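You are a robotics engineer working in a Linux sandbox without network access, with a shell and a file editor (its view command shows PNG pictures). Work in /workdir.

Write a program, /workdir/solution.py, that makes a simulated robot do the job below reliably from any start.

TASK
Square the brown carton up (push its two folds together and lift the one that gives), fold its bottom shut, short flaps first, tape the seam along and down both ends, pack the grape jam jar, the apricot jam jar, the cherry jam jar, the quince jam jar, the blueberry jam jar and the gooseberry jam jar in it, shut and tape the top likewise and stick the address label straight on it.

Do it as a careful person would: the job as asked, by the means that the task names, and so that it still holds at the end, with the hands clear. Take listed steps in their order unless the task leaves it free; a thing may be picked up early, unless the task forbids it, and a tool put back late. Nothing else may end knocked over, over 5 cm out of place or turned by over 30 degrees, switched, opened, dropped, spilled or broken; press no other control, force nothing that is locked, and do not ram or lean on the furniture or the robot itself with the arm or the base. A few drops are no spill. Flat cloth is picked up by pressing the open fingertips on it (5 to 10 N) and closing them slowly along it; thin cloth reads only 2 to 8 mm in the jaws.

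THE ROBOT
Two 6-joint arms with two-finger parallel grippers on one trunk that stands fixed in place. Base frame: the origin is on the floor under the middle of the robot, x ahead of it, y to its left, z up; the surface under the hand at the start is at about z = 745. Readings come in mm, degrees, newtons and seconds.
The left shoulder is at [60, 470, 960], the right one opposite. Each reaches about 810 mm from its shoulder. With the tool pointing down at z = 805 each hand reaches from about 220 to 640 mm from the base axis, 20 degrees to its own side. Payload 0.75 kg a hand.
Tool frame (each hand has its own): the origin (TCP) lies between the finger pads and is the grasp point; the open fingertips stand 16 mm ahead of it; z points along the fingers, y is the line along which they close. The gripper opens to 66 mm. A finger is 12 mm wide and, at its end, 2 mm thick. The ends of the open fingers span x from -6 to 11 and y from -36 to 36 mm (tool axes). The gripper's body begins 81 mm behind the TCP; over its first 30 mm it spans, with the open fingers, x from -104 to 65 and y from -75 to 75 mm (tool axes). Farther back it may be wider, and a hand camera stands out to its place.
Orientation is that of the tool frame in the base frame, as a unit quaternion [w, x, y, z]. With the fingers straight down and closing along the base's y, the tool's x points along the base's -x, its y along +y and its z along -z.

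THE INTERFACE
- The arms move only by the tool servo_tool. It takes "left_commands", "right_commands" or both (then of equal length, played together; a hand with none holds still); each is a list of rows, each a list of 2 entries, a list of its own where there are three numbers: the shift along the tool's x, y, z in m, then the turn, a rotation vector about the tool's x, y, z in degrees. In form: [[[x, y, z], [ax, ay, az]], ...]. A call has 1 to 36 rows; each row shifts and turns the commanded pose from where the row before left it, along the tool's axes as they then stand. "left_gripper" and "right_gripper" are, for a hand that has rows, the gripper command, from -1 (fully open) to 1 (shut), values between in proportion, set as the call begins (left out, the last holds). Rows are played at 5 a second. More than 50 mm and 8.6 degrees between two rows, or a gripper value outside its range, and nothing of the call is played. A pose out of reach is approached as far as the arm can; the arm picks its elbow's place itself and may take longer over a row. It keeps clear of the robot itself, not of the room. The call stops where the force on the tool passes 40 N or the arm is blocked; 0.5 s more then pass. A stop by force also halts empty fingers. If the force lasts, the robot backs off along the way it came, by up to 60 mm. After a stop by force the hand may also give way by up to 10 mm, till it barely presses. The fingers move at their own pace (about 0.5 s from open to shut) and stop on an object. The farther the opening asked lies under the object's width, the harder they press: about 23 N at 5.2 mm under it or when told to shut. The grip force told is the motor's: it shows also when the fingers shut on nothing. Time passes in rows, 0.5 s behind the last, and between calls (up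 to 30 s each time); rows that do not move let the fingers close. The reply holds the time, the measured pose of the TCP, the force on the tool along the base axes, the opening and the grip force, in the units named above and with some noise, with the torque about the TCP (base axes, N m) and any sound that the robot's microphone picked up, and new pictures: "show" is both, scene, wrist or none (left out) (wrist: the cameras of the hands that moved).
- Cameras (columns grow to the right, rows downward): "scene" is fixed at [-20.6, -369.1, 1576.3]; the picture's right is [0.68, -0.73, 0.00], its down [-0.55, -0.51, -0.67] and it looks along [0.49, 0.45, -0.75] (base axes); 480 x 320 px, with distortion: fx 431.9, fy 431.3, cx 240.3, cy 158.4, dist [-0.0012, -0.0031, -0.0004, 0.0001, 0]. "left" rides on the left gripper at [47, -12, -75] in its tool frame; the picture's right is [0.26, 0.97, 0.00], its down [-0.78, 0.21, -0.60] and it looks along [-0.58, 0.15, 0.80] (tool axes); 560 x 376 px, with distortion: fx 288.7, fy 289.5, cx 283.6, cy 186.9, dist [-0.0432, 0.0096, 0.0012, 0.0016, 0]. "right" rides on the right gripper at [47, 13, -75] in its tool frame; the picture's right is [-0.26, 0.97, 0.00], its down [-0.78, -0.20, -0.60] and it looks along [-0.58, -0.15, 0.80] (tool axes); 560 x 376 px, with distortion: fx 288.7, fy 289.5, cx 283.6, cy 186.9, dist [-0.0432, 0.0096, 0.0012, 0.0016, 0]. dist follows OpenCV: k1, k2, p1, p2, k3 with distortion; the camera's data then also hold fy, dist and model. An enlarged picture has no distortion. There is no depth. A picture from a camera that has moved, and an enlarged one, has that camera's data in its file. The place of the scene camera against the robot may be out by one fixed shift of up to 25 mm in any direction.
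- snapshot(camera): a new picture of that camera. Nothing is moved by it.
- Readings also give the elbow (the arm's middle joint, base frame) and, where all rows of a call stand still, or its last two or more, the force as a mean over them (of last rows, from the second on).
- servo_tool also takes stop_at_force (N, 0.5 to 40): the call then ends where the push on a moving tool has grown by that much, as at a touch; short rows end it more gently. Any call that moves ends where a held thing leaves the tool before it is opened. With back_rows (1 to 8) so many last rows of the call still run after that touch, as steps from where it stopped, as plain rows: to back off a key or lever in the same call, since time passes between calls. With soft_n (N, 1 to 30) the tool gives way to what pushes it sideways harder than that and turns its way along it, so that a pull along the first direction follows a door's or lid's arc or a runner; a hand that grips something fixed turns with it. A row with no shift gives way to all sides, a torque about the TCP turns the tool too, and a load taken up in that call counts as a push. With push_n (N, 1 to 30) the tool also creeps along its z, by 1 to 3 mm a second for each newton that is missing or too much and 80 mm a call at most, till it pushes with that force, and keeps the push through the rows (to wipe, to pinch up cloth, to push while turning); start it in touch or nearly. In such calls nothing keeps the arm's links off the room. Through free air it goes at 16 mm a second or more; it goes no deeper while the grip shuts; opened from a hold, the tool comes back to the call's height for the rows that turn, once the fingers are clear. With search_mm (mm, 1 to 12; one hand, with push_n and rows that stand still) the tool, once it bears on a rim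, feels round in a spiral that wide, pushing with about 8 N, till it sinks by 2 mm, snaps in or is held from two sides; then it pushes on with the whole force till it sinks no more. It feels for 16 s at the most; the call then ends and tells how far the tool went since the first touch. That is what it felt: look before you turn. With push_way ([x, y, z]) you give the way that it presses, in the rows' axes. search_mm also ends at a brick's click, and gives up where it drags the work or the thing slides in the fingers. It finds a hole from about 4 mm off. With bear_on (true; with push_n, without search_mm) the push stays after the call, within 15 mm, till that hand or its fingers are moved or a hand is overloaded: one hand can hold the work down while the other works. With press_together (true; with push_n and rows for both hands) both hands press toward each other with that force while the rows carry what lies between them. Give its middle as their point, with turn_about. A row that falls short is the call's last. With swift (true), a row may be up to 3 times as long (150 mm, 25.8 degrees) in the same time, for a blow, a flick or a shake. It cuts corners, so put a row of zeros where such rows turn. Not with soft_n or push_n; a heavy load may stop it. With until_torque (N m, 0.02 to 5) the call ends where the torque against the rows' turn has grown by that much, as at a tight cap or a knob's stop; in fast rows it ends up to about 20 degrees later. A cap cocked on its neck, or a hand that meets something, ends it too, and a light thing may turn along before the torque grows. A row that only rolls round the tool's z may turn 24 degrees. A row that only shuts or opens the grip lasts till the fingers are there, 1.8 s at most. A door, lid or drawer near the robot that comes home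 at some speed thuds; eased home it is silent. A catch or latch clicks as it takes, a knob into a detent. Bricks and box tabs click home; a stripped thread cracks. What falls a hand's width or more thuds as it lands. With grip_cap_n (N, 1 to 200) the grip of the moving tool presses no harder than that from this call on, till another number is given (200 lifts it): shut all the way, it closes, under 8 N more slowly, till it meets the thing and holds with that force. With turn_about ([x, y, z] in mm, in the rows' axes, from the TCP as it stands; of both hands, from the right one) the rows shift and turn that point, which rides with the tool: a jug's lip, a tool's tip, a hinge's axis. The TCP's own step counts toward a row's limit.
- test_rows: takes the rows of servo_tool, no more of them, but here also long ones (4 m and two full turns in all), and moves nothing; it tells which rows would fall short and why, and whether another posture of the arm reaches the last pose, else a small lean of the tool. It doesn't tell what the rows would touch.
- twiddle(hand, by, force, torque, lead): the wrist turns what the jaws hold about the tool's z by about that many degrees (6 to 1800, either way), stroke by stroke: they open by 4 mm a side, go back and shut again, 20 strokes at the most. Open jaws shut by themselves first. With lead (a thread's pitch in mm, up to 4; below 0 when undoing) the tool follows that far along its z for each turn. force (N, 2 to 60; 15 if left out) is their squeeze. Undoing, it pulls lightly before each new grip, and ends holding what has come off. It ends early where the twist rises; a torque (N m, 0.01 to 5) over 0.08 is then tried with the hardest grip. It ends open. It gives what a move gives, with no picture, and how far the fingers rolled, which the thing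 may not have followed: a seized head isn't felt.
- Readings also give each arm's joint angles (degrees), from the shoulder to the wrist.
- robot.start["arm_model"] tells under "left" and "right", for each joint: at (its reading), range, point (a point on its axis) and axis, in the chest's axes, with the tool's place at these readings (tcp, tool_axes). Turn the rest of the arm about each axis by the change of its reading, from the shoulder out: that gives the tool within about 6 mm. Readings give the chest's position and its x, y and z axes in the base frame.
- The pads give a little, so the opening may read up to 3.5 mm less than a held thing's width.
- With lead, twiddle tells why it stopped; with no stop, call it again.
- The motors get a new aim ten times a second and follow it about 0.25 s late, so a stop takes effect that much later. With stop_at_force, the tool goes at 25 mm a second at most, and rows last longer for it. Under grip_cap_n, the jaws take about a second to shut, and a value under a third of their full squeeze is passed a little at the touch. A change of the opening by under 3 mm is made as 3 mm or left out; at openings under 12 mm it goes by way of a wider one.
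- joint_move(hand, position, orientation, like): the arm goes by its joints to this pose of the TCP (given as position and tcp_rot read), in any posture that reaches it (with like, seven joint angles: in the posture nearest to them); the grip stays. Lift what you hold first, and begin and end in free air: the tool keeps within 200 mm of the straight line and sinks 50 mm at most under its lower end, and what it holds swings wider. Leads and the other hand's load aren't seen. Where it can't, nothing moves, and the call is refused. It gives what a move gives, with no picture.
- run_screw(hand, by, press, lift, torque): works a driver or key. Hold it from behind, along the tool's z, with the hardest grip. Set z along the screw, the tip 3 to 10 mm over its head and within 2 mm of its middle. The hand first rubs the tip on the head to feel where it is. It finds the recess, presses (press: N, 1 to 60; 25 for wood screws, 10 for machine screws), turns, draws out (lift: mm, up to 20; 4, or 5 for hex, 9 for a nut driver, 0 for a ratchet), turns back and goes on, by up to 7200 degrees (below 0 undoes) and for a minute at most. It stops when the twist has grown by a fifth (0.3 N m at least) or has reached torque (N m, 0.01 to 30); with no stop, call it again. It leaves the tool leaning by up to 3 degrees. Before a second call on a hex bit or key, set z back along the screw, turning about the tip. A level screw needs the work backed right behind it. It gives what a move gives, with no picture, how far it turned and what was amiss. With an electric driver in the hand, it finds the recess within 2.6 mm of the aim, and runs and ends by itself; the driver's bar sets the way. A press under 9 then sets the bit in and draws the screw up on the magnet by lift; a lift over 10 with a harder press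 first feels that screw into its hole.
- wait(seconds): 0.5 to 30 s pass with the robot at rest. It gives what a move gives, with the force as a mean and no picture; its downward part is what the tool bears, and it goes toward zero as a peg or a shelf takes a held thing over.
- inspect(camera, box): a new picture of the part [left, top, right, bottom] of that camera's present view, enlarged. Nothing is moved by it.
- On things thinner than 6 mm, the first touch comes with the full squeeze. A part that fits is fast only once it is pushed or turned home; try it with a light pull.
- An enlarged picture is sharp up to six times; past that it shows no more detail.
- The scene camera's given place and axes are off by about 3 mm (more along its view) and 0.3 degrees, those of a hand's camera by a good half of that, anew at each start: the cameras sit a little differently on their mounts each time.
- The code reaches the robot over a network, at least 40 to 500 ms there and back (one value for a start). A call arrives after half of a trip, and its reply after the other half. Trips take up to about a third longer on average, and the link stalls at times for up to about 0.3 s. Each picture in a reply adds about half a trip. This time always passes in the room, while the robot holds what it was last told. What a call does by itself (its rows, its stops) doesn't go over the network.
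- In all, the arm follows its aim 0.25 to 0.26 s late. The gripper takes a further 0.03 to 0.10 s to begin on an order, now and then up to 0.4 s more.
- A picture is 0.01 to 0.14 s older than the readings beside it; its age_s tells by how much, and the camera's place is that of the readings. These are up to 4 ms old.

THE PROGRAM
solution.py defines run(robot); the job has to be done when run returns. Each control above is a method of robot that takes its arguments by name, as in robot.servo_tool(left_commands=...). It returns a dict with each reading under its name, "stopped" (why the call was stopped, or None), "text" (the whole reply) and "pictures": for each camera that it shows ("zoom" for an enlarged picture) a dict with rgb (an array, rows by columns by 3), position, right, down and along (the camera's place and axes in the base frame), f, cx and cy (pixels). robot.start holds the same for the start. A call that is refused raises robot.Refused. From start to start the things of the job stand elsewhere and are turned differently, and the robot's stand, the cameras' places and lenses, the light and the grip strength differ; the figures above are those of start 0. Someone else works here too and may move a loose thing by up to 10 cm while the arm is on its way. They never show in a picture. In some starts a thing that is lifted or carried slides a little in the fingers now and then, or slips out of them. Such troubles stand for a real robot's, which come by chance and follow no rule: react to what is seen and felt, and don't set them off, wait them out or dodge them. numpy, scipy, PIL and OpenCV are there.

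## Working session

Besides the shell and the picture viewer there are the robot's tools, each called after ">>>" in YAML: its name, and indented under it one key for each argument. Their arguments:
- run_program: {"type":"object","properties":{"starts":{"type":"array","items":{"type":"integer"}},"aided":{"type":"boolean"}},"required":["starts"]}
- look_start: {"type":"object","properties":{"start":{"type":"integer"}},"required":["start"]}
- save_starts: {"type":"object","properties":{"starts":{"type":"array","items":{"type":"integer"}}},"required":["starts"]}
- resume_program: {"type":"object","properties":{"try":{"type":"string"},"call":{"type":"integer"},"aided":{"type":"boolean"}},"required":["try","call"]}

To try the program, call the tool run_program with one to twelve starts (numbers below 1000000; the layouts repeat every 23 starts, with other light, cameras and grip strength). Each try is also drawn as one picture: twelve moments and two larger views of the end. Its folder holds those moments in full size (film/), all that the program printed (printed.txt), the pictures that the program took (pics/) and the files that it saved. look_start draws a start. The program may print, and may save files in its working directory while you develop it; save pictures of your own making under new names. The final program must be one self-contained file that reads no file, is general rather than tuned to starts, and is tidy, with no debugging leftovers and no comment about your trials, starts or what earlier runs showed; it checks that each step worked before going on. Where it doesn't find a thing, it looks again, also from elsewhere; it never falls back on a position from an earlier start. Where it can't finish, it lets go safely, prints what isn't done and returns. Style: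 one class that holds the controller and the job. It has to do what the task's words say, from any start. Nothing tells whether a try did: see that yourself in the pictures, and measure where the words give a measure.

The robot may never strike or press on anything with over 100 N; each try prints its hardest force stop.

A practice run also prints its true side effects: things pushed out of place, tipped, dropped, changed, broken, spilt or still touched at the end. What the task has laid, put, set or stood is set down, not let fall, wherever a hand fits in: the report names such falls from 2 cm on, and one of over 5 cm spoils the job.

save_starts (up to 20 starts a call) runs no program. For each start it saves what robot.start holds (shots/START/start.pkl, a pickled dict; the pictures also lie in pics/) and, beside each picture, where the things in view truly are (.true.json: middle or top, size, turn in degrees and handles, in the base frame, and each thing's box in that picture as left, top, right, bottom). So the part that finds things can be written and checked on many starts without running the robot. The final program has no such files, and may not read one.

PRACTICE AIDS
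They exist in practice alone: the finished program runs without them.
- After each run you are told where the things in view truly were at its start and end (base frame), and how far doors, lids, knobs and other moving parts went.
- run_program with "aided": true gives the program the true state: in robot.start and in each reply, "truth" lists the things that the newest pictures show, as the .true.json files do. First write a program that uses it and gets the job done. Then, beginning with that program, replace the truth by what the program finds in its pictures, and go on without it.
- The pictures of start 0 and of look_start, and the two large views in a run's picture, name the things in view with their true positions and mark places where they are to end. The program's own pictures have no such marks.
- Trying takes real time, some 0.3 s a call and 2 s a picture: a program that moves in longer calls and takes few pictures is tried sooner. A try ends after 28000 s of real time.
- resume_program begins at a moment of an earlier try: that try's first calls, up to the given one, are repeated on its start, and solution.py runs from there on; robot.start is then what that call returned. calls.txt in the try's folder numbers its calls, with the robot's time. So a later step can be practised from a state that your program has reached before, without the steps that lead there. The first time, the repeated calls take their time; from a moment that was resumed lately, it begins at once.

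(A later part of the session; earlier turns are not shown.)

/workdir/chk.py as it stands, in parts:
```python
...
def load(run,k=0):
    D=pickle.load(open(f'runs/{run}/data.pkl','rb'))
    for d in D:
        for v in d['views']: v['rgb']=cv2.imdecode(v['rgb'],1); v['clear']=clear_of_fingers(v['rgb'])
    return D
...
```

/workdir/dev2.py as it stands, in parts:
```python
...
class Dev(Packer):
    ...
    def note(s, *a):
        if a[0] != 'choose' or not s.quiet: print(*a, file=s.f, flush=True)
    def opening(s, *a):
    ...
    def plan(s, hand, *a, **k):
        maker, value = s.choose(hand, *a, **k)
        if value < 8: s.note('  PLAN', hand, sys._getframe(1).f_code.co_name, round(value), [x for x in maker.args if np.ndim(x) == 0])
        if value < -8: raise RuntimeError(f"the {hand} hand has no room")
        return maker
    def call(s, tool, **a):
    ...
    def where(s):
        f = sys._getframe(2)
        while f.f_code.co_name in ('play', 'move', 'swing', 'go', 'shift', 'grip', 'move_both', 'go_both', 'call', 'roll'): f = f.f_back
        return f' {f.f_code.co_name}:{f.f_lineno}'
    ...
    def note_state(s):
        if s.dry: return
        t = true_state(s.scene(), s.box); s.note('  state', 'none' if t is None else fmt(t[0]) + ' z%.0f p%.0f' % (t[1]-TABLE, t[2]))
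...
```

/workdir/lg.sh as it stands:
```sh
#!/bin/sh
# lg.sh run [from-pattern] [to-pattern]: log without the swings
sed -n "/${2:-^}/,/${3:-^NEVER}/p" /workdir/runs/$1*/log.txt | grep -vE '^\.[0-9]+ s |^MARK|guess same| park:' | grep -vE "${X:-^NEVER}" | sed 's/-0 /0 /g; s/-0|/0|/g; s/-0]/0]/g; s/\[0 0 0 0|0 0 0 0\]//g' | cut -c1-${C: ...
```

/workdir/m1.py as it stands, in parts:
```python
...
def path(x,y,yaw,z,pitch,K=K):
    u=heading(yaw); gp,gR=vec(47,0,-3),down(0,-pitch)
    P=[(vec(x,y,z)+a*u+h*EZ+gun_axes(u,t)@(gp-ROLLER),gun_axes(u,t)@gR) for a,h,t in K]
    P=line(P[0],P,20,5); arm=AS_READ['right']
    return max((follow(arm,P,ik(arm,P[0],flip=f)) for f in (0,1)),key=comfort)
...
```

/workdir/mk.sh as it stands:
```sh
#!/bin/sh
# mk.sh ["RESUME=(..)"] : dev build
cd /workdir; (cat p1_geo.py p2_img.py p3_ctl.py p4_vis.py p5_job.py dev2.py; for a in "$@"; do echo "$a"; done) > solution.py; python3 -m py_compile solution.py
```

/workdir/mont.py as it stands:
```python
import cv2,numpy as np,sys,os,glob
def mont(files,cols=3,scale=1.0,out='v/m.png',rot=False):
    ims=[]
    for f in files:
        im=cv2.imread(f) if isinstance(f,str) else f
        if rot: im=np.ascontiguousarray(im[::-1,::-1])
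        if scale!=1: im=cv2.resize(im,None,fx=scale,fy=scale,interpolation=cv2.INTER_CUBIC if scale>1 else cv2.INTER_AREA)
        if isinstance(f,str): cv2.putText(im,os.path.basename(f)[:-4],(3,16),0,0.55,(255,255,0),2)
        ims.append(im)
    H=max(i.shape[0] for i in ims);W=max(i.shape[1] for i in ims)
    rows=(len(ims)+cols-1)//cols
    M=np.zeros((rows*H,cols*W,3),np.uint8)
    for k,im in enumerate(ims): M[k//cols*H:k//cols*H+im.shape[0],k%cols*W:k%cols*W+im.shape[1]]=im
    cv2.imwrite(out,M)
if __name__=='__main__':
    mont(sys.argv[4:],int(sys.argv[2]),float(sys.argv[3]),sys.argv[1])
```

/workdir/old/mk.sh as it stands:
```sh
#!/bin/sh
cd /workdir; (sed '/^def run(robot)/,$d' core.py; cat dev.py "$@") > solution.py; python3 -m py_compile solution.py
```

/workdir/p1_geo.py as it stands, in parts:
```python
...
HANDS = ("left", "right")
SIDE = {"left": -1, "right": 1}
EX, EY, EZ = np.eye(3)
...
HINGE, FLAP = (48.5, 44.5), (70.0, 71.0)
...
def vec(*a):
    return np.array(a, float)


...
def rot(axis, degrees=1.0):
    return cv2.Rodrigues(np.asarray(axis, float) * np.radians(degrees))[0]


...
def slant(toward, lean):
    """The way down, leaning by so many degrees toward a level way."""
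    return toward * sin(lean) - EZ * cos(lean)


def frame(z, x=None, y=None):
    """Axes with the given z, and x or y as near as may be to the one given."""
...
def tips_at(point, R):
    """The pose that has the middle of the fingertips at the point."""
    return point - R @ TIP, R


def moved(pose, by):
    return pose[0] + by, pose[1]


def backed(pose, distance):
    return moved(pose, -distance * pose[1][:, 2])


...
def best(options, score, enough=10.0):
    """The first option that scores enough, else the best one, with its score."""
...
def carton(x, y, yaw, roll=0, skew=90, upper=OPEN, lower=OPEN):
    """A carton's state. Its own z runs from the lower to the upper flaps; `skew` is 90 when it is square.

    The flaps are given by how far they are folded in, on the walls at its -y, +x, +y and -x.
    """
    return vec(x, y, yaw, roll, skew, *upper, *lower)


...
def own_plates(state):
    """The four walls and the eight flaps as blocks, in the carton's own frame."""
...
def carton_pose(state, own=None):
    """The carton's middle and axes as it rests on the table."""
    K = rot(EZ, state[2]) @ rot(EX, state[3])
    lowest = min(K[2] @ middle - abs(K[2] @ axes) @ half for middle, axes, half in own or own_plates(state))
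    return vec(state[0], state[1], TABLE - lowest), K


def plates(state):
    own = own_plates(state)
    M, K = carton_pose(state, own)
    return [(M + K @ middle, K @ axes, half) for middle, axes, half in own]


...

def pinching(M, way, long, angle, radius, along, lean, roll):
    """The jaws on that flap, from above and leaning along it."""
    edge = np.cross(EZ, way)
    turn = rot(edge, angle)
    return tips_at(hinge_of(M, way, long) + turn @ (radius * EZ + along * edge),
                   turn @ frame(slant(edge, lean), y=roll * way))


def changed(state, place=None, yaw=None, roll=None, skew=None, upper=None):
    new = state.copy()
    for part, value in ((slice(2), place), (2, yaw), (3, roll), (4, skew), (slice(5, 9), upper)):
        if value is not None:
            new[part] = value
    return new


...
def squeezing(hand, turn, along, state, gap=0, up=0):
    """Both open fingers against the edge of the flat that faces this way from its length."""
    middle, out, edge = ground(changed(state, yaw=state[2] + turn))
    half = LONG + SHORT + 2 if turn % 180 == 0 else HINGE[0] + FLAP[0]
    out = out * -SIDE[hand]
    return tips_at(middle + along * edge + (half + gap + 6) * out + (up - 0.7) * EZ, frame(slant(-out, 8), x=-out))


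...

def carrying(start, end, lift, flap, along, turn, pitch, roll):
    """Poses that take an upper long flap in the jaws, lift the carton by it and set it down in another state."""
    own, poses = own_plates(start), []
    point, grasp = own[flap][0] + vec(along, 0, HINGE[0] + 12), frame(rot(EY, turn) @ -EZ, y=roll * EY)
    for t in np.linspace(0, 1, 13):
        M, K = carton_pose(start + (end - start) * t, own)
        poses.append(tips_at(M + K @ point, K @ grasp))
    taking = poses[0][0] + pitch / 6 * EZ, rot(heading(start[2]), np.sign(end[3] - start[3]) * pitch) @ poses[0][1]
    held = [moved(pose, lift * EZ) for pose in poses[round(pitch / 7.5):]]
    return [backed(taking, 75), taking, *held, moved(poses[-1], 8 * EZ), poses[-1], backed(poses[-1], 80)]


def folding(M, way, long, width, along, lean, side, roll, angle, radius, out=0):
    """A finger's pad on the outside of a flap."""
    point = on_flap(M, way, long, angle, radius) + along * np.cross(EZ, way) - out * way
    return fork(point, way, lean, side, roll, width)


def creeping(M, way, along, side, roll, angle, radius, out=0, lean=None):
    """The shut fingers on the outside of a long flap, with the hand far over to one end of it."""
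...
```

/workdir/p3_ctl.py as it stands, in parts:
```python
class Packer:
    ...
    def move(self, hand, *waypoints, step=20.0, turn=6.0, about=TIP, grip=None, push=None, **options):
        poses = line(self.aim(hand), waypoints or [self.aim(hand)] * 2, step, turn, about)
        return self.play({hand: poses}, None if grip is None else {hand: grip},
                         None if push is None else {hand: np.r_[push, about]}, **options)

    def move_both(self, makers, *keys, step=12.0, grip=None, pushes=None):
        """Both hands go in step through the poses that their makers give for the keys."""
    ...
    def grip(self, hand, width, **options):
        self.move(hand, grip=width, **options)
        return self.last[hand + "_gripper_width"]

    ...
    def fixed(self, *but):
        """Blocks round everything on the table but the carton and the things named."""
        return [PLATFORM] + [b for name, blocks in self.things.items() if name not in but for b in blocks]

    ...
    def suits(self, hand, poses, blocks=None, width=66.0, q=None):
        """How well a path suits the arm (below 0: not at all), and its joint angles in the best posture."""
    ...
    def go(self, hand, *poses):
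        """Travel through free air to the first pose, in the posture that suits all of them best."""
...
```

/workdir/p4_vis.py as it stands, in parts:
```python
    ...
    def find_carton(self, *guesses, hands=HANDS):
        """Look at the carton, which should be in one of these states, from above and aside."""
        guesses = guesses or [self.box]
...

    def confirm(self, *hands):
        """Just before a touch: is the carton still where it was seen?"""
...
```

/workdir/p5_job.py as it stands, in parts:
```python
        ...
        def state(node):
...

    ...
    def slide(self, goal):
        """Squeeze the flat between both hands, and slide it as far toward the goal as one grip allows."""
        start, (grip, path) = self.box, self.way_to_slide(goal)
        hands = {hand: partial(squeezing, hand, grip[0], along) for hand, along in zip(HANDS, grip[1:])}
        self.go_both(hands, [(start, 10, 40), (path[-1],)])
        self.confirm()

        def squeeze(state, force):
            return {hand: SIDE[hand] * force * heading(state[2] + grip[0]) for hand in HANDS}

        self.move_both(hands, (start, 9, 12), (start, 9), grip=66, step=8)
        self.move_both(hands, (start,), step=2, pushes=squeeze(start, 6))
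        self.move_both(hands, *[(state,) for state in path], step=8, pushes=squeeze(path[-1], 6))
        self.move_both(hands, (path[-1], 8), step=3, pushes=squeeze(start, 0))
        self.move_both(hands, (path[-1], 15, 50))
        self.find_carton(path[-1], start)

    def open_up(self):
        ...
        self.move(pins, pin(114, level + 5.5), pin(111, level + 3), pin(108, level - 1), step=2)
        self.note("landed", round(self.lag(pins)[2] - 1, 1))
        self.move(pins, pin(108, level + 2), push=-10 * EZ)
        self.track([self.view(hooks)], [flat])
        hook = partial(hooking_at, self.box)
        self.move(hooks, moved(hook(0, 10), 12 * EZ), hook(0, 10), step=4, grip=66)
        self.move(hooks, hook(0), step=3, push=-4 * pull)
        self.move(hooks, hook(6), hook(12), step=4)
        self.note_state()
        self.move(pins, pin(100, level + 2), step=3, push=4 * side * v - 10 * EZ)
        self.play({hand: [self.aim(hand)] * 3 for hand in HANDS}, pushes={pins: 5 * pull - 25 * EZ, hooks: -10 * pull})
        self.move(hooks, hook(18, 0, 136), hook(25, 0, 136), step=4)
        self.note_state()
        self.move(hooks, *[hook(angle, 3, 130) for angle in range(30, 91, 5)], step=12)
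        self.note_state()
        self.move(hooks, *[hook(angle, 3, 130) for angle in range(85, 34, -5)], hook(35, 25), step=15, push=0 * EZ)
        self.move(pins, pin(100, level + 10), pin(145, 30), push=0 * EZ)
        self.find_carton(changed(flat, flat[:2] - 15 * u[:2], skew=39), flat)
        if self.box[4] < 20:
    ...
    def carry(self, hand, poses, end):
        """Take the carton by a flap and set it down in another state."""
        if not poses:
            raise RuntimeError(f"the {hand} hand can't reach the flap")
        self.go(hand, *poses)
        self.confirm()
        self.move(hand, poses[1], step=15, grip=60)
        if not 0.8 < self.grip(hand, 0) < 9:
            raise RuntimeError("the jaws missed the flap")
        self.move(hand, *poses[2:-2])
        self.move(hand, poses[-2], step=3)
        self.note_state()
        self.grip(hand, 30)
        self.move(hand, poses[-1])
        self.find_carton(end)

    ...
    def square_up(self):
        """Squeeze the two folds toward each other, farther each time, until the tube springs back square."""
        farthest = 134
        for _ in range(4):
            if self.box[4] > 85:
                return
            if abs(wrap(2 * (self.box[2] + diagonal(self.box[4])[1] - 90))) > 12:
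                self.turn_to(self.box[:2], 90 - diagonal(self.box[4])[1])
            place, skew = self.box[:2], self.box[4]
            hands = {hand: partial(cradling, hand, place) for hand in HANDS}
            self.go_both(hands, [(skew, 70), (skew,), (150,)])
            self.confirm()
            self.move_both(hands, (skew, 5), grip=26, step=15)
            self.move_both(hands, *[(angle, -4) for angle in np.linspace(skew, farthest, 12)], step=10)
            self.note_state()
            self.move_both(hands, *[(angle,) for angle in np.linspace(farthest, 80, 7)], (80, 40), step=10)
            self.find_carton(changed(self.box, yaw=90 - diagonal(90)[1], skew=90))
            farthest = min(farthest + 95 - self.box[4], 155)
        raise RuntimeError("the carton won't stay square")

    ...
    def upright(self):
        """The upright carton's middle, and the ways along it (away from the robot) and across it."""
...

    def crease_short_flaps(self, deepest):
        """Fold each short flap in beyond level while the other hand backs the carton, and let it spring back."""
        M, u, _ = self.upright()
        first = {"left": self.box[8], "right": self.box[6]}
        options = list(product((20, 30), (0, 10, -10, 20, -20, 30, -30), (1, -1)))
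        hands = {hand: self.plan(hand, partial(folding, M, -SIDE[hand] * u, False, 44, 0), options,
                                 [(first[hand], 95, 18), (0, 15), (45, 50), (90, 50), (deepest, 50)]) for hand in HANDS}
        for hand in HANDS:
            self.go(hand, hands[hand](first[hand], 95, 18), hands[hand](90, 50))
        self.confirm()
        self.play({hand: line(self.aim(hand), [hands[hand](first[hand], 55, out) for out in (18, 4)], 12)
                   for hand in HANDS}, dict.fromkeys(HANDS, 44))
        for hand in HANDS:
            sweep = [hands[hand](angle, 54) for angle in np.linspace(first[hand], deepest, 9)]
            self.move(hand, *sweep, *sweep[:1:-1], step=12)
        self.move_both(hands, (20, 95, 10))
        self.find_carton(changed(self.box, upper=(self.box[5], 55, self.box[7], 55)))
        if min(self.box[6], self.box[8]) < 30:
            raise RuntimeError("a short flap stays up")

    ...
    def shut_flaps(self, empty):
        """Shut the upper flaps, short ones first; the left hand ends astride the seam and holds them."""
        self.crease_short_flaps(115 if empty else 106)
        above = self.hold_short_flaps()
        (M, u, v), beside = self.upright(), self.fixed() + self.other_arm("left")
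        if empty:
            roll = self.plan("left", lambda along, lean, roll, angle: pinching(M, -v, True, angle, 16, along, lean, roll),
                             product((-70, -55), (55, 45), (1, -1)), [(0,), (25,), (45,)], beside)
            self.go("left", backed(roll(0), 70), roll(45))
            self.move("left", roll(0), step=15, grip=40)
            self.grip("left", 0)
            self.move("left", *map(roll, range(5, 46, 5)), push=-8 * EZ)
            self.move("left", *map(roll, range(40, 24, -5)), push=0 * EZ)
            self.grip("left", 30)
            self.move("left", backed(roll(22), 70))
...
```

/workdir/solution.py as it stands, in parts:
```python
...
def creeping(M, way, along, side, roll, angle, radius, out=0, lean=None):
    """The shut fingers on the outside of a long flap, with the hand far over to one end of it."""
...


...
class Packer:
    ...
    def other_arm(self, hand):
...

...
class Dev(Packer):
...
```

View /workdir/v/m.png

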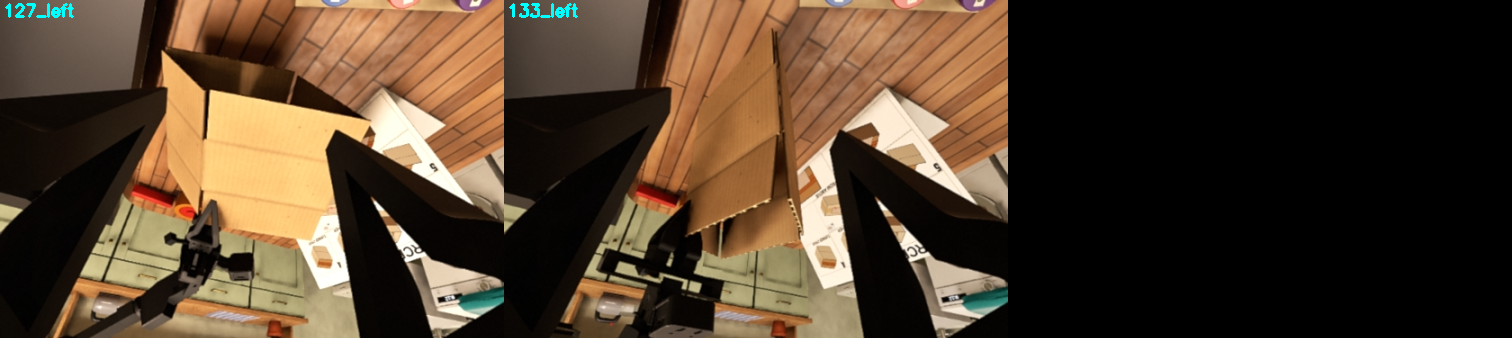

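```bash
cd /workdir && python3 - <<'E'
s=open('p1_geo.py').read()
a=s.index('def carrying('); b=s.index('def folding(')
s=s[:a]+'''def carrying(start, end, lift, flap, along, turn, pitch, roll):
    """Poses that take an upper long flap in the jaws, lift the carton by it and set it down in another state.

    The jaws bend the flap outward: by the pitch as they take it, and then by as much as the carton's weight does.
    """
    own, outward = own_plates(start), (flap - 1) * EY

    def holding(share, bend):
        (M, K), bent = carton_pose(start + (end - start) * share, own), rot(np.cross(EZ, outward), bend)
        point = own[flap][0] + vec(along, 0, HINGE[0]) + bent @ (12 * EZ)
        return tips_at(M + K @ point, K @ bent @ frame(rot(EY, turn) @ -EZ, y=roll * EY))

    taking, down_again = holding(0, pitch), moved(holding(1, 8), 3 * EZ)
    held = [moved(holding(share, 10), lift * EZ) for share in np.linspace(max(pitch - 10, 0) / 90, 1, 10)]
    landing = moved(down_again, 14 * EZ - 14 * rot(EZ, end[2]) @ outward)
    return [backed(taking, 75), taking, *held, landing, down_again, backed(down_again, 80)]


'''+s[b:]
s=s.replace("(up - 0.7) * EZ","(up + 1) * EZ")
open('p1_geo.py','w').write(s)
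s=open('p5_job.py').read()
s=s.replace("self.move_both(hands, (start,), step=2, pushes=squeeze(start, 6))","self.move_both(hands, (start, -2), step=2, pushes=squeeze(start, 7))")
s=s.replace("*[(state,) for state in path], step=8, pushes=squeeze(path[-1], 6))","*[(state, -2) for state in path], step=8, pushes=squeeze(path[-1], 7))")
s=s.replace("farthest = 134","farthest = 142").replace("min(farthest + 95 - self.box[4], 155)","farthest + 5")
s=s.replace('''            self.note_state()
            self.move_both(hands, *[(angle,) for''','''            self.note_state()
            self.call("wait", seconds=6)
            self.move_both(hands, *[(angle,) for''')
s=s.replace('''    def crease_short_flaps(self, deepest):
        """Fold each short flap in beyond level while the other hand backs the carton, and let it spring back."""
        M, u, _ = self.upright()
''','''    def start_short_flap(self, flap):
        """Take an upright short flap in the jaws and roll it inward; unlike a push, that doesn't shift the carton."""
        self.upright()
        first, blocks = self.box[5 + flap], self.fixed() + plates(self.box)[4:7:2]

        def rolling(hand, along, lean, roll, angle, back=0):
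            return backed(pinching(self.box, flap, angle, 25, along, lean, roll), back)

        def score(option):
            poses = [rolling(*option, *key) for key in ((first, 70), (first,), (25,), (48,))]
            return self.suits(option[0], poses, blocks, 30)[0]

        option, value = best(product(HANDS[::2 - flap], (0, 15, -15), (0, 10, -10, 20, -20), (1, -1)), score, 6)
        self.note("START", option, round(value))
        hand, roll = option[0], partial(rolling, *option)
        self.go(hand, roll(first, 70), roll(48))
        self.confirm()
        self.move(hand, roll(first), step=15, grip=44)
        self.grip(hand, 0)
        self.move(hand, *map(roll, np.linspace(first, 48, 10)), push=-6 * EZ)
        self.note_state()
        self.move(hand, *map(roll, (40, 32, 24)), push=0 * EZ)
        self.grip(hand, 30)
        self.move(hand, roll(22, 75))
        self.find_carton(changed(self.box, upper=np.where(np.arange(4) == flap, 24, self.box[5:9])), self.box)

    def crease_short_flaps(self, deepest):
        """Fold each short flap in beyond level while the other hand backs the carton, and let it spring back."""
        for flap in (1, 3):
            self.upright()
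            if self.box[5 + flap] < 15:
                self.start_short_flap(flap)
        M, u, _ = self.upright()
''')
s=s.replace('''lambda along, lean, roll, angle: pinching(M, -v, True, angle, 16, along, lean, roll),''','''lambda along, lean, roll, angle: pinching(self.box, 2, angle, 16, along, lean, roll),''')
s=s.replace('''        M, u, _ = self.upright()

        def rolling(way, lean, roll, angle, back=0):
            return backed(pinching(M, way, False, angle, 29, 0, lean, roll), back)

        hands = {hand: self.plan(hand, partial(rolling, -SIDE[hand] * u),''','''        self.upright()

        def rolling(flap, lean, roll, angle, back=0):
            return backed(pinching(self.box, flap, angle, 29, 0, lean, roll), back)

        hands = {hand: self.plan(hand, partial(rolling, 2 - SIDE[hand]),''')
open('p5_job.py','w').write(s)
s=open('p1_geo.py').read()
a=s.index('def pinching('); b=s.index('def changed(')
s=s[:a]+'''def pinching(state, flap, angle, radius, along, lean, roll):
    """The jaws on an upper flap of the upright carton, from above and leaning along the flap."""
    middle, axes, half = plates(state)[flap]
    way, edge = axes[:, 1], -axes[:, 0]
    turn = rot(edge, angle)
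    return tips_at(middle + half[2] * EZ + turn @ (radius * EZ + along * edge),
                   turn @ frame(slant(edge, lean), y=roll * way))


'''+s[b:]
open('p1_geo.py','w').write(s)
s=open('dev2.py').read()
s=s.replace("if a[0] != 'choose' or not s.quiet:","if str(a[0]) != 'choose' or not s.quiet:")
open('dev2.py','w').write(s)
E
./mk.sh; python3 dry.py 4 0; grep -E "PLAN|START" /tmp/dry/4/log.txt | cut -c1-160; ./mk.sh "RESUME=('101_start4',1)"
```

```text
4 ok calls 419 10s
0 ok calls 431 14s
START ('right', 0, -10, 1) 1
START ('left', 0, -20, -1) 1
  PLAN left shut_flaps -2 [-50, 45, -1]
  PLAN left spread_flaps -5 [3, -30, 1]
START ('right', 0, -10, 1) 1
START ('left', 0, -20, -1) 1
  PLAN left shut_flaps -7 [-65, 50, -1]
```

>>> resume_program:
  try: "101_start4"
  call: 45
  aided: true

```text
start 4: the program ran to its end; ended at 192 s after 53 calls; force stops 0; side effects: none; picture: runs/104_start4/film.png
truly, at the start (base frame, mm): grape jam jar middle [544.0, 383.0, 783.0], turned 126.0 degrees; brown carton inside top [317.0, -5.0, 818.0], turned 0.0 degrees; apricot jam jar middle [503.0, 463.0, 783.0], turned 104.0 degrees; cherry jam jar middle [467.0, 342.0, 783.0], turned 138.0 degrees; quince jam jar middle [425.0, 422.0, 783.0], turned 113.0 degrees; blueberry jam jar middle [389.0, 301.0, 783.0], turned 118.0 degrees; gooseberry jam jar middle [347.0, 381.0, 783.0], turned 130.0 degrees; address label middle [443.0, -176.0, 820.0], turned -87.0 degrees; brown carton left wall middle [286.0, 37.0, 753.0], turned to 2.0 degrees (shut 90.0, open 0.0); brown carton left bottom flap middle [287.0, -43.0, 753.0], turned to 0.0 degrees (shut 90.0, open 0.0); brown carton left top flap middle [286.0, 116.0, 753.0], turned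 to 0.0 degrees (shut 90.0, open 0.0); brown carton front bottom flap middle [317.0, -47.0, 747.0], turned to 0.0 degrees (shut 90.0, open 0.0); brown carton front top flap middle [316.0, 121.0, 747.0], turned to 0.0 degrees (shut 90.0, open 0.0); brown carton back wall middle [456.0, 38.0, 756.0], turned to 178.0 degrees (shut 90.0, open 0.0); brown carton back bottom flap middle [457.0, -46.0, 756.0], turned to 0.0 degrees (shut 90.0, open 0.0); brown carton back top flap middle [456.0, 121.0, 756.0], turned to 0.0 degrees (shut 90.0, open 0.0)
truly, at the end (base frame, mm): brown carton middle [301.0, 102.0, 747.0], turned 0.0 degrees; grape jam jar middle [544.0, 383.0, 783.0], turned 126.0 degrees; brown carton inside top [301.0, 59.0, 818.0], turned 0.0 degrees; apricot jam jar middle [503.0, 463.0, 783.0], turned 104.0 degrees; cherry jam jar middle [467.0, 342.0, 783.0], turned 138.0 degrees; quince jam jar middle [425.0, 422.0, 783.0], turned 113.0 degrees; blueberry jam jar middle [389.0, 301.0, 783.0], turned 118.0 degrees; gooseberry jam jar middle [347.0, 381.0, 783.0], turned 130.0 degrees; address label middle [443.0, -176.0, 820.0], turned -87.0 degrees; brown carton back bottom flap middle [426.0, 17.0, 812.0], turned to 1.1 degrees (shut 90.0, open 0.0); brown carton left bottom flap middle [263.0, 22.0, 781.0], turned to 0.3 degrees (shut 90.0, open 0.0); brown carton front bottom flap middle [301.0, 18.0, 747.0], turned to 0.0 degrees (shut 90.0, open 0.0); brown carton right bottom flap middle [465.0, 21.0, 778.0], turned to -0.3 degrees (shut 90.0, open 0.0); brown carton back wall middle [427.0, 101.0, 813.0], turned to 153.6 degrees (shut 90.0, open 0.0); brown carton left wall middle [263.0, 102.0, 782.0], turned to 26.4 degrees (shut 90.0,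 open 0.0); label feeder middle [469.0, -175.0, 782.0], turned -87.0 degrees
truly, parts that move: brown carton left wall turns from 90 (shut) to 0 (open) degrees: 2 at the start, 2 to 37.1 on the way, 26.4 at the end; brown carton left bottom flap turns from 90 (shut) to 0 (open) degrees: 0 at the start, 0 to 0.4 on the way, 0.3 at the end; brown carton left top flap turns from 90 (shut) to 0 (open) degrees: 0 at the start, 0 to 0.9 on the way, 0.9 at the end; brown carton front bottom flap turns from 90 (shut) to 0 (open) degrees: 0 at the start, 0 to 1.5 on the way, 0 at the end; brown carton front top flap turns from 90 (shut) to 0 (open) degrees: 0 at the start, 0 to 0 on the way, 0 at the end; brown carton back wall turns from 90 (shut) to 0 (open) degrees: 178 at the start, 83 to 178 on the way, 153.6 at the end; brown carton back bottom flap turns from 90 (shut) to 0 (open) degrees: 0 at the start, 0 to 1.1 on the way, 1.1 at the end; brown carton back top flap turns from 90 (shut) to 0 (open) degrees: 0 at the start, 0 to 0.5 on the way, 0.5 at the end
EXC standing it up the jaws missed the flap
```

```bash
cd /workdir && X='^\.' ./lg.sh 104
```

```text
== 1 opening the carton
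GOAL [367.4  49.8   5. ] 10
WAY 69 2 [([372.0, 51.0, 8.0], (90, 66, 100))]
  BOX 368 52 y5.3 r90 k2.1   guess 367 50 y5.0 r90 k2.1 
table -1.3
landed 3.2
  BOX 370 58 y4.0 r90 k2.1   guess 368 52 y5.3 r90 k2.1 
  state 366 59 y4.7 r90 k13.3  z20 p-0
  state 358 60 y4.7 r90 k25.1  z34 p0
  state 287 53 y4.7 r92 k97.1 [2 0 1 0|0 0 0 0] z74 p0
  BOX 350 55 y5.1 r90 k37.1 [0 0 1 0|0 0 0 1]  guess 353 51 y5.3 r90 k39.0 
== 2 standing it up
EXC stand_up:1084/carry:1075 RuntimeError('the jaws missed the flap')
```

```bash
cd /workdir && ./lg.sh 104 '== 2'; grep -E '^\.9[0-9]' runs/104_start4/log.txt | head -3; cd runs/104_start4;  python3 ../../mont.py ../../v/m.png 3 0.9 $(ls pics/*.png | tail -3)
```

```text
== 2 standing it up
.97 p carry:1073 |r [332 -22 848] e[0.9 -1.2 1 ] F[-1 0 0] w60
.98 p carry:1074 |r [333 -22 848] e[2.3 -0.9 1.4] F[2 1 -1] w0
EXC stand_up:1084/carry:1075 RuntimeError('the jaws missed the flap')
.93 s carry:1071 |r [321 -87 884] e[4 1.3 7.4] F[2 0 4] w66
.97 p carry:1073 |r [332 -22 848] e[0.9 -1.2 1 ] F[-1 0 0] w60
.98 p carry:1074 |r [333 -22 848] e[2.3 -0.9 1.4] F[2 1 -1] w0
```

View /workdir/v/m.png

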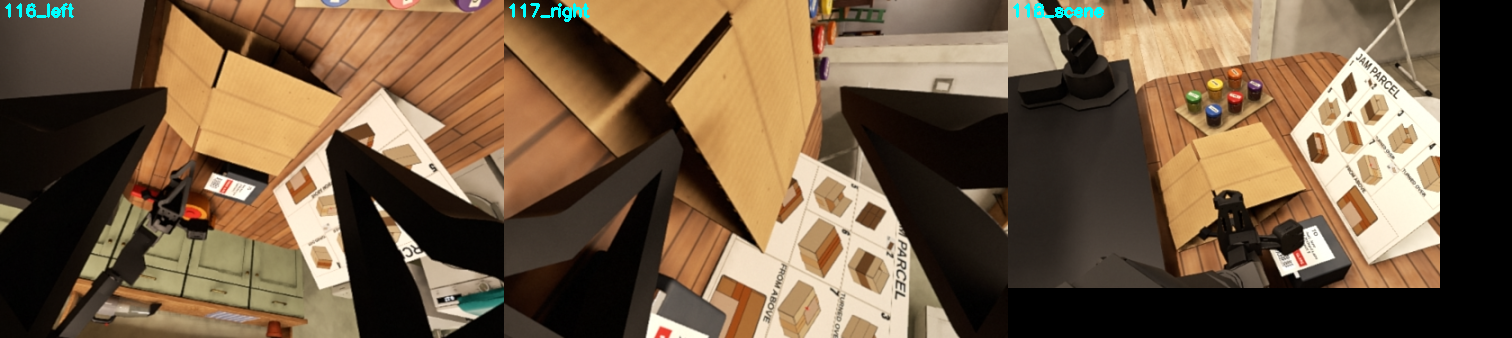

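```bash
cd /workdir && python3 - <<'E'
s=open('p1_geo.py').read()
s=s.replace('''        point = own[flap][0] + vec(along, 0, HINGE[0]) + bent @ (12 * EZ)
        return tips_at(M + K @ point, K @ bent @ frame(rot(EY, turn) @ -EZ, y=roll * EY))
''','''        return tips_at(M + K @ point, K @ bent @ frame(rot(EY, turn) @ -EZ, y=roll * EY))
''')
s=s.replace('''    own, outward = own_plates(start), (flap - 1) * EY
''','''    own, outward = own_plates(start), (flap - 1) * EY
    point = own[flap][0] + vec(along, 0, HINGE[0] + 14)
''')
s=s.replace("return [backed(taking, 75), taking, *held,","return [moved(taking, 75 * carton_pose(start, own)[1][:, 2]), taking, *held,")
open('p1_geo.py','w').write(s)
s=open('p5_job.py').read()
s=s.replace("self.move(hand, poses[1], step=15, grip=60)","self.move(hand, poses[1], step=15, grip=66)")
open('p5_job.py','w').write(s)
E
grep MARK runs/104_start4/log.txt; ./mk.sh "RESUME=('104_start4',2)"
```

```text
MARK 1 call 45 t81 cpu0
MARK 2 call 92 t179 cpu2
```

>>> resume_program:
  try: "104_start4"
  call: 92
  aided: true

```text
start 4: the program ran to its end; ended at 518 s after 166 calls; force stops 1, the hardest at 40 N; side effects: jam carton back bottom is still touched; jam carton front bottom is still touched; picture: runs/105_start4/film.png
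truly, at the start (base frame, mm): grape jam jar middle [544.0, 383.0, 783.0], turned 126.0 degrees; brown carton inside top [317.0, -5.0, 818.0], turned 0.0 degrees; apricot jam jar middle [503.0, 463.0, 783.0], turned 104.0 degrees; cherry jam jar middle [467.0, 342.0, 783.0], turned 138.0 degrees; quince jam jar middle [425.0, 422.0, 783.0], turned 113.0 degrees; blueberry jam jar middle [389.0, 301.0, 783.0], turned 118.0 degrees; gooseberry jam jar middle [347.0, 381.0, 783.0], turned 130.0 degrees; address label middle [443.0, -176.0, 820.0], turned -87.0 degrees; brown carton left wall middle [286.0, 37.0, 753.0], turned to 2.0 degrees (shut 90.0, open 0.0); brown carton left bottom flap middle [287.0, -43.0, 753.0], turned to 0.0 degrees (shut 90.0, open 0.0); brown carton left top flap middle [286.0, 116.0, 753.0], turned to 0.0 degrees (shut 90.0, open 0.0); brown carton front bottom flap middle [317.0, -47.0, 747.0], turned to 0.0 degrees (shut 90.0, open 0.0); brown carton front top flap middle [316.0, 121.0, 747.0], turned to 0.0 degrees (shut 90.0, open 0.0); brown carton back wall middle [456.0, 38.0, 756.0], turned to 178.0 degrees (shut 90.0, open 0.0); brown carton back bottom flap middle [457.0, -46.0, 756.0], turned to 0.0 degrees (shut 90.0, open 0.0); brown carton back top flap middle [456.0, 121.0, 756.0], turned to 0.0 degrees (shut 90.0, open 0.0)
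truly, at the end (base frame, mm): brown carton middle [304.0, -126.0, 864.0], turned -6.0 degrees; grape jam jar middle [544.0, 383.0, 783.0], turned 126.0 degrees; apricot jam jar middle [503.0, 463.0, 783.0], turned 104.0 degrees; cherry jam jar middle [467.0, 342.0, 783.0], turned 138.0 degrees; quince jam jar middle [425.0, 422.0, 783.0], turned 113.0 degrees; blueberry jam jar middle [389.0, 301.0, 783.0], turned 118.0 degrees; gooseberry jam jar middle [347.0, 381.0, 783.0], turned 130.0 degrees; address label middle [443.0, -176.0, 820.0], turned -87.0 degrees; brown carton right bottom flap middle [380.0, -61.0, 913.0], turned to 82.5 degrees (shut 90.0, open 0.0); brown carton back bottom flap middle [322.0, 8.0, 947.0], turned to 13.7 degrees (shut 90.0, open 0.0); brown carton back wall middle [323.0, 17.0, 864.0], turned to 91.4 degrees (shut 90.0, open 0.0); brown carton right wall middle [415.0, -66.0, 864.0], turned to 88.6 degrees (shut 90.0, open 0.0); brown carton front bottom flap middle [305.0, -123.0, 948.0], turned to 5.5 degrees (shut 90.0, open 0.0); brown carton left bottom flap middle [246.0, -48.0, 920.0], turned to 71.9 degrees (shut 90.0, open 0.0); brown carton left wall middle [212.0, -43.0, 865.0], turned to 88.6 degrees (shut 90.0, open 0.0); brown carton back top flap middle [322.0, 18.0, 781.0], turned to -1.8 degrees (shut 90.0, open 0.0)
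truly, parts that move: brown carton left wall turns from 90 (shut) to 0 (open) degrees: 2 at the start, 2 to 135 on the way, 88.6 at the end; brown carton left bottom flap turns from 90 (shut) to 0 (open) degrees: 0 at the start, -1.7 to 83.7 on the way, 71.9 at the end; brown carton left top flap turns from 90 (shut) to 0 (open) degrees: 0 at the start, -0.6 to 0.9 on the way, -0.5 at the end; brown carton front bottom flap turns from 90 (shut) to 0 (open) degrees: 0 at the start, 0 to 5.5 on the way, 5.5 at the end; brown carton front top flap turns from 90 (shut) to 0 (open) degrees: 0 at the start, 0 to 1.1 on the way, 1.1 at the end; brown carton back wall turns from 90 (shut) to 0 (open) degrees: 178 at the start, 45 to 178 on the way, 91.4 at the end; brown carton back bottom flap turns from 90 (shut) to 0 (open) degrees: 0 at the start, -15.2 to 41.2 on the way, 13.7 at the end; brown carton back top flap turns from 90 (shut) to 0 (open) degrees: 0 at the start, -5.7 to 0.6 on the way, -1.8 at the end
EXC shutting and taping its bottom stopped in row 4 (left hand): the force on the tool passed its limit at 40 N (the readings are from after the stop); the commanded pose is now the measured one
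```

```bash
cd /workdir && X='^\.' ./lg.sh 105
```

```text
== 2 standing it up
  state 384 58 y76.8 r-2 k50.5 [0 0 -6 -2|0 0 0 1] z127 p4
  BOX 381 52 y80.6 r0 k50.6 [0 0 -3 -1|0 0 0 1]  guess 360 45 y74.8 r0 k37.1 [0 0 1 0|0 0 0 1]
== 3 squaring it
  state 384 51 y70.0 r-4 k50.4 [0 0 -3 -1|0 1 0 1] z123 p0
  BOX 390 51 y71.1 r0 k50.0 [0 0 -3 -1|0 1 0 1]  guess 381 52 y69.5 r0 k50.6 [0 0 -3 -1|0 0 0 1]
  state 400 55 y38.3 r0 k135.0 [0 0 -3 -1|0 1 0 -1] z119 p0
  BOX 396 52 y48.6 r0 k99.0 [0 0 -3 -1|0 1 0 -1]  guess 390 51 y55.0 r0 k90.0 [0 0 -3 -1|0 1 0 -1]
== 4 placing it
  state 315 12 y-30.8 r-3 k89.7 [0 0 -4 -1|0 1 0 -1] z123 p0
  BOX 312 9 y-30.8 r0 k89.6 [0 0 -3 -1|0 1 0 -1]  guess 330 5 y-31.5 r0 k99.0 [0 0 -3 -1|0 1 0 -1]
  state 334 4 y-31.1 r-3 k89.3 [0 0 -4 -1|0 1 0 -1] z123 p-0
  BOX 331 0 y-31.1 r0 k89.0 [0 0 -3 -1|0 1 0 -1]  guess 335 5 y-31.5 r0 k89.6 [0 0 -3 -1|0 1 0 -1]
== 5 shutting and taping its bottom
START ('right', -15, -10, 1) 2
  state 331 -3 y-30.7 r0 k89.0 [0 47 -3 -1|0 1 0 -1] z119 p0
  BOX 330 -3 y-30.8 r0 k88.9 [0 22 -3 -1|0 1 0 -1]  guess 331 0 y-31.1 r0 k89.1 [0 24 -3 -1|0 1 0 -1]
START ('right', 0, 10, -1) 2
  state 333 -2 y-29.8 r0 k89.3 [0 22 -3 46|0 1 0 -1] z119 p-0
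  BOX 333 -1 y-29.7 r0 k89.0 [0 22 -3 22|0 1 0 -1]  guess 330 -3 y-30.8 r0 k88.9 [0 22 -3 24|0 1 0 -1]
  BOX 320 7 y-30.0 r0 k88.3 [0 56 -3 52|0 1 0 -1]  guess 333 -1 y-29.7 r0 k89.0 [0 55 -3 55|0 1 0 -1]
  state 319 6 y-30.0 r0 k87.9 [0 95 -3 84|0 1 0 -1] z119 p0
  state 319 10 y-30.4 r0 k87.5 [0 94 18 82|0 1 0 -1] z119 p-0
  PLAN left shut_flaps -4 [-50, 45, -1]
  state 318 9 y-30.3 r0 k87.6 [0 94 36 82|0 1 0 -1] z119 p0
  state 300 -23 y-19.8 r0 k87.2 [0 88 17 71|0 1 -6 -1] z119 p-0
  state 301 -22 y-19.2 r0 k87.6 [2 87 16 71|0 1 0 -1] z119 p-0
EXC close_end:1342/shut_flaps:1241/move:666/play:660/check:628 RuntimeError('stopped in row 4 (left hand): the force on the tool passed its limit at 40 N (the readings ar
```

```bash
cd /workdir && sed -n '/BOX 320 7/,$p' runs/105_start4/log.txt | grep -v "guess same" | cut -c1-130 | sed 's/-0 /0 /g'; sed -n 145,175p sk.py; cd runs/105_start4;  python3 ../../mont.py ../../v/m.png 2 1.4 $(ls pics/*scene.png | tail -5 | head -4)
```

```text
  BOX 320 7 y-30.0 r0 k88.3 [0 56 -3 52|0 1 0 -1]  guess 333 -1 y-29.7 r0 k89.0 [0 55 -3 55|0 1 0 -1]
.223 s hold_short_flaps:1188 |l [262 68 1009] e[3.1 -1 7.5] F[1 -1 3] w66
.224 s hold_short_flaps:1189 |r [332 -22 1010] e[-1.7 -2.3 5 ] F[-6 -11 -3] w66
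.228 p hold_short_flaps:1191 |l [273 61 926] e[0.6 -0.1 5.2] F[0 4 0] w0
.229 p hold_short_flaps:1192 |r [328 -15 929] e[2.7 -0.5 3.6] F[1 2 2] w66
.230 p hold_short_flaps:1193 |r [317 -11 921] e[5.5 -4.8 -0.8] F[-1 -7 1] w66
.231 p hold_short_flaps:1194 |l [240 82 1014] e[-0.2 2.3 -1.1] F[0 1 -2] w0
  state 319 6 y-30.0 r0 k87.9 [0 95 -3 84|0 1 0 -1] z119 p0
.233 s shut_flaps:1207 |l [241 80 1159] e[1 0 -5.6] F[1 1 -5] w0
.234 s shut_flaps:1207 |l [236 137 975] e[1.3 -1.9 -0.3] F[2 -8 -1] w0
.235 p shut_flaps:1208 |l [285 111 935] e[0.7 0.2 -0.2] F[-1 -1 -1] w40
.236 p shut_flaps:1209 |l [284 110 935] e[0.1 -0.5 0.1] F[0 -2 0] w2
.237 p shut_flaps:1210 |l [276 95 928] e[-0.5 -1.6 0 ] F[0 -3 3] w2
.238 p shut_flaps:1211 |l [278 102 932] e[-1.7 -0.4 -0.4] F[0 -2 1] w2
.239 p shut_flaps:1212 |l [278 101 933] e[-1.1 -1 0.4] F[0 -2 0] w30
.240 p shut_flaps:1213 |l [223 119 969] e[-0.1 -0.1 -1 ] F[0 -1 -4] w30
  state 319 10 y-30.4 r0 k87.5 [0 94 18 82|0 1 0 -1] z119 p-0
  PLAN left shut_flaps -4 [-50, 45, -1]
.242 s shut_flaps:1217 |l [223 119 1035] e[0 0.4 -5.3] F[0 0 -6] w30
.243 s shut_flaps:1217 |l [298 158 1103] e[-0.8 -1.7 -1.8] F[3 -4 2] w30
.244 s shut_flaps:1217 |l [323 128 1031] e[2 0.7 7.6] F[0 0 4] w30
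.245 p shut_flaps:1218 |l [320 123 990] e[0.8 -0.2 0.3] F[2 0 0] w0
.246 p shut_flaps:1219 |l [297 76 968] e[8.8 6 2.9] F[1 4 0] w0
  state 318 9 y-30.3 r0 k87.6 [0 94 36 82|0 1 0 -1] z119 p0
.248 p shut_flaps:1222 |r [315 -8 993] e[1.1 0.2 -2.1] F[7 12 2] w66
.249 s shut_flaps:1223 |r [272 -134 1073] e[1.1 3.8 -0.6] F[4 9 3] w66
.250 p shut_flaps:1224 |l [281 63 926] e[-2.7 0.9 -4.1] F[-2 0 11] w0
  state 300 -23 y-19.8 r0 k87.2 [0 88 17 71|0 1 -6 -1] z119 p-0
.252 s shut_flaps:1233 |r [270 -90 1019] e[2.7 0.8 -1.5] F[6 8 0] w66
.253 p shut_flaps:1234 |r [273 -83 986] e[0.6 -0.6 0.4] F[1 2 1] w0
.254 p shut_flaps:1235 |r [299 -38 981] e[1.2 0.7 1.1] F[3 5 2] w0
.255 p shut_flaps:1236 |r [340 -38 941] e[-6 7.1 15.5] F[-3 -1 17] w0
  state 301 -22 y-19.2 r0 k87.6 [2 87 16 71|0 1 0 -1] z119 p-0
.257 p shut_flaps:1240 |l [308 46 936] e[0.4 10.6 -6.3] F[-6 20 -1] w0
.258 p shut_flaps:1241 |l [314 50 935] e[15.6 31.1 -5.6] F[-2 1 5] w65 STOP stopped in row 4 (left hand): the force on the tool pa
EXC close_end:1342/shut_flaps:1241/move:666/play:660/check:628 RuntimeError('stopped in row 4 (left hand): the force on the tool p
        go(left=[l(a) for a in range(5,46,5)],pushes={'left':-8*EZ}); go(left=[l(a) for a in (40,35,30,25)],pushes={'left':0*EZ}); b.grip('left',30); go(left=[l(22,70)])
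    def lp(a,r,out,al,side,cam,lean=None):
        R=rot(u,-np.interp(a,(0,90),(28,10)) if lean is None else -lean)@frame(u*sin(side)-EZ*cos(side),y=cam*v); return flap_point(M,-v,1,a,r)+out*v+al*u-R@TIP+6*sin(side)*EZ,R
    o=choose(b,'left',[(al,s,c) for al in (-50,-65) for s in (45,50) for c in (-1,1)],lambda *o:[lp(*a,*o) for a in((0,95,25),(0,60,0),(25,58,0),(48,52,0))],other=True)
    l=lambda a,r,out=0:lp(a,r,out,*o)
    b.go('left',l(0,95,25),l(90,50)); go(left=[l(0,62,20)],grips={'left':0}); go(left=[l(a,60) for a in (0,8,15,22,30)]+[l(40,55),l(48,52)],step=8); b.note(arms_apart(b.q))
    go(right=[r(92,67,70)],pushes={'right':0*EZ}); b.go('right',(M-150*v+30*u+210*EZ,b.aim('right')[1]))
    go(left=[l(60,50),l(75,48),l(91,45)],step=8,pushes={'left':-20*EZ})
    g=lambda a,r,out,al,*o:fork(flap_point(M,v,1,a,r)-out*v+al*u,v,*o,0)
    o2=choose(b,'right',[(30,s,c) for s in (0,10,-10,20,-20,30,-30) for c in (-1,1)],lambda *s:[g(*a,*s) for a in((0,95,30,0),(0,50,0,0),(45,50,0,0),(90,50,0,45))],other=True)
    f=lambda a,r,out=0,al=0:g(a,r,out,al,*o2)
    b.go('right',f(0,95,30),f(90,50)); go(right=[f(0,60,20)],grips={'right':0}); go(right=[f(a,61) for a in (0,8,15,22,30)],step=8)
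    go(right=[f(a,50) for a in (45,60)]+[f(75,52,0,45),f(92,48,0,45)],step=8,pushes={'right':-10*EZ})
    s=lambda up:(lambda p,R:(p+up*EZ,R))(*lp(90,70,0,-15,50,o[2],0))
    go(left=[lp(78,55,0,-15,50,o[2],0)],pushes={'left':0*EZ}); go(left=[s(10)],grips={'left':66},step=4); go(left=[s(-1)],step=4,pushes={'left':-25*EZ}); b.note(arms_apart(b.q))
    go(right=[f(60,55,0,45),f(20,90,20,45)],pushes={'right':0*EZ}); b.M,b.u=M,u
```

View /workdir/v/m.png

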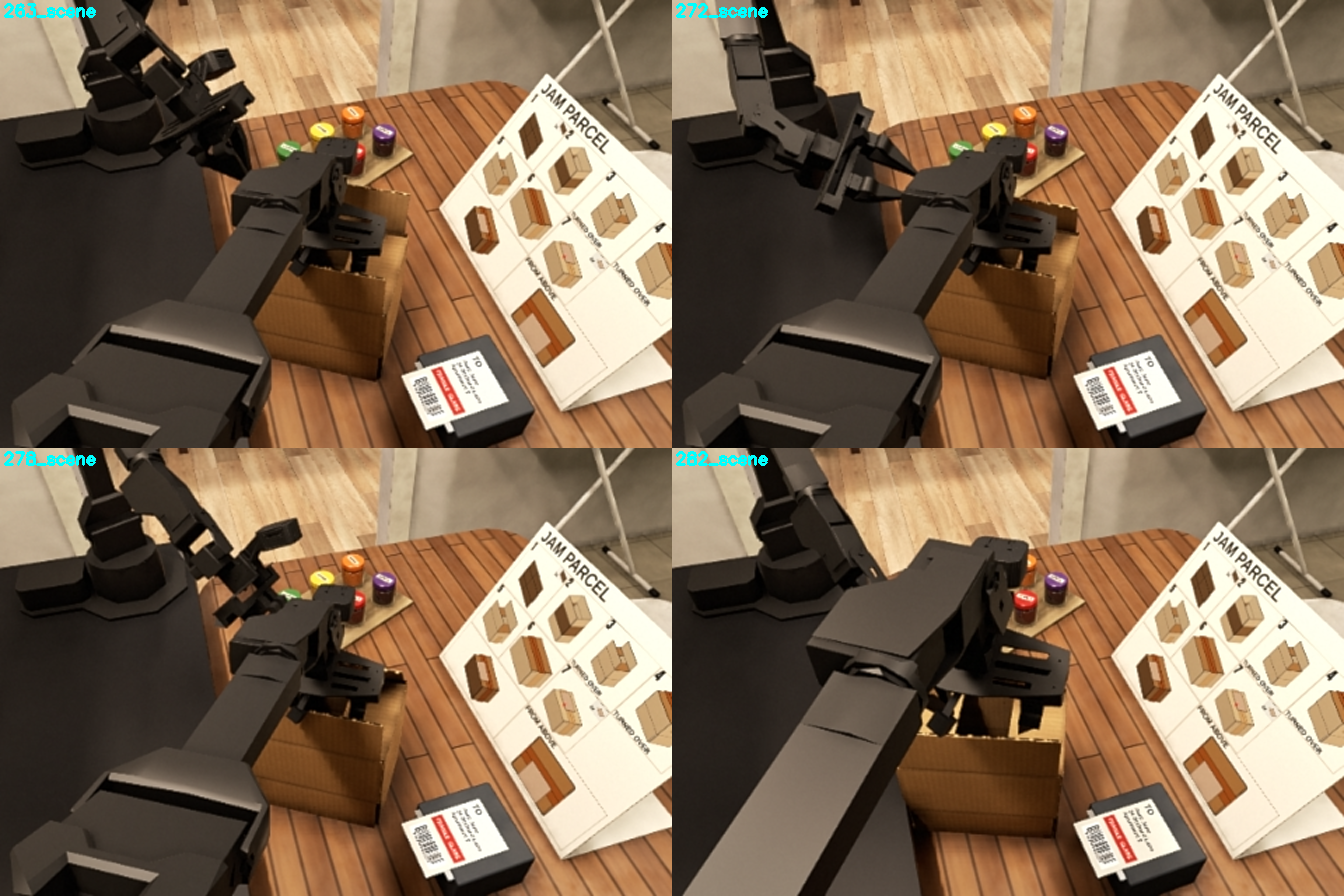

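```bash
cd /workdir && ./mk.sh && cat > t1.py <<'E'
from solution import *
class R: start=pickle.load(open('shots/4/start.pkl','rb')); dry=True
os.chdir('/tmp'); b=Dev(R); b.things={}
for pl in ((335,5),(320,10),(335,-30),(335,35)):
  b.box=carton(*pl,-31.5); M,u,v=b.upright()
  right = partial(folding, M, -u, False, 66, 15, 0, -14, -1)
  b.q['right']=b.suits('right',[right(30,90),right(92,66)])[1][-1]
  o=[]
  for al,side,roll in product((-60,-75,-88),(35,45,55,65),(1,-1)):
    P=[creeping(M,-v,al,side,roll,*k) for k in ((15,95,25),(15,58),(48,52),(70,50),(91,48))]
    o.append((round(b.suits('left',P,b.fixed()+b.other_arm('left'),0)[0]),round(b.suits('left',P,b.fixed(),0)[0]),al,side,roll))
  print(pl,sorted(o)[::-1][:7])
E
python3 t1.py
```

```text
(335, 5) [(29, 29, -88, 65, -1), (27, 27, -75, 65, -1), (26, 26, -75, 35, -1), (25, 25, -60, 65, 1), (25, 25, -75, 65, 1), (25, 25, -88, 65, 1), (25, 25, -88, 35, -1)]
(320, 10) [(34, 34, -88, 65, -1), (31, 31, -75, 65, -1), (28, 28, -60, 65, -1), (25, 25, -60, 65, 1), (25, 25, -75, 65, 1), (25, 25, -75, 35, -1), (25, 25, -88, 65, 1)]
(335, -30) [(33, 33, -88, 65, -1), (31, 31, -75, 65, -1), (28, 28, -60, 65, -1), (27, 27, -75, 35, -1), (26, 26, -88, 35, -1), (25, 27, -60, 35, 1), (25, 25, -60, 65, 1)]
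(335, 35) [(25, 25, -75, 35, -1), (25, 25, -88, 65, 1), (25, 25, -88, 35, -1), (24, 24, -75, 65, 1), (24, 24, -88, 65, -1), (22, 22, -60, 65, 1), (22, 22, -75, 65, -1)]
```

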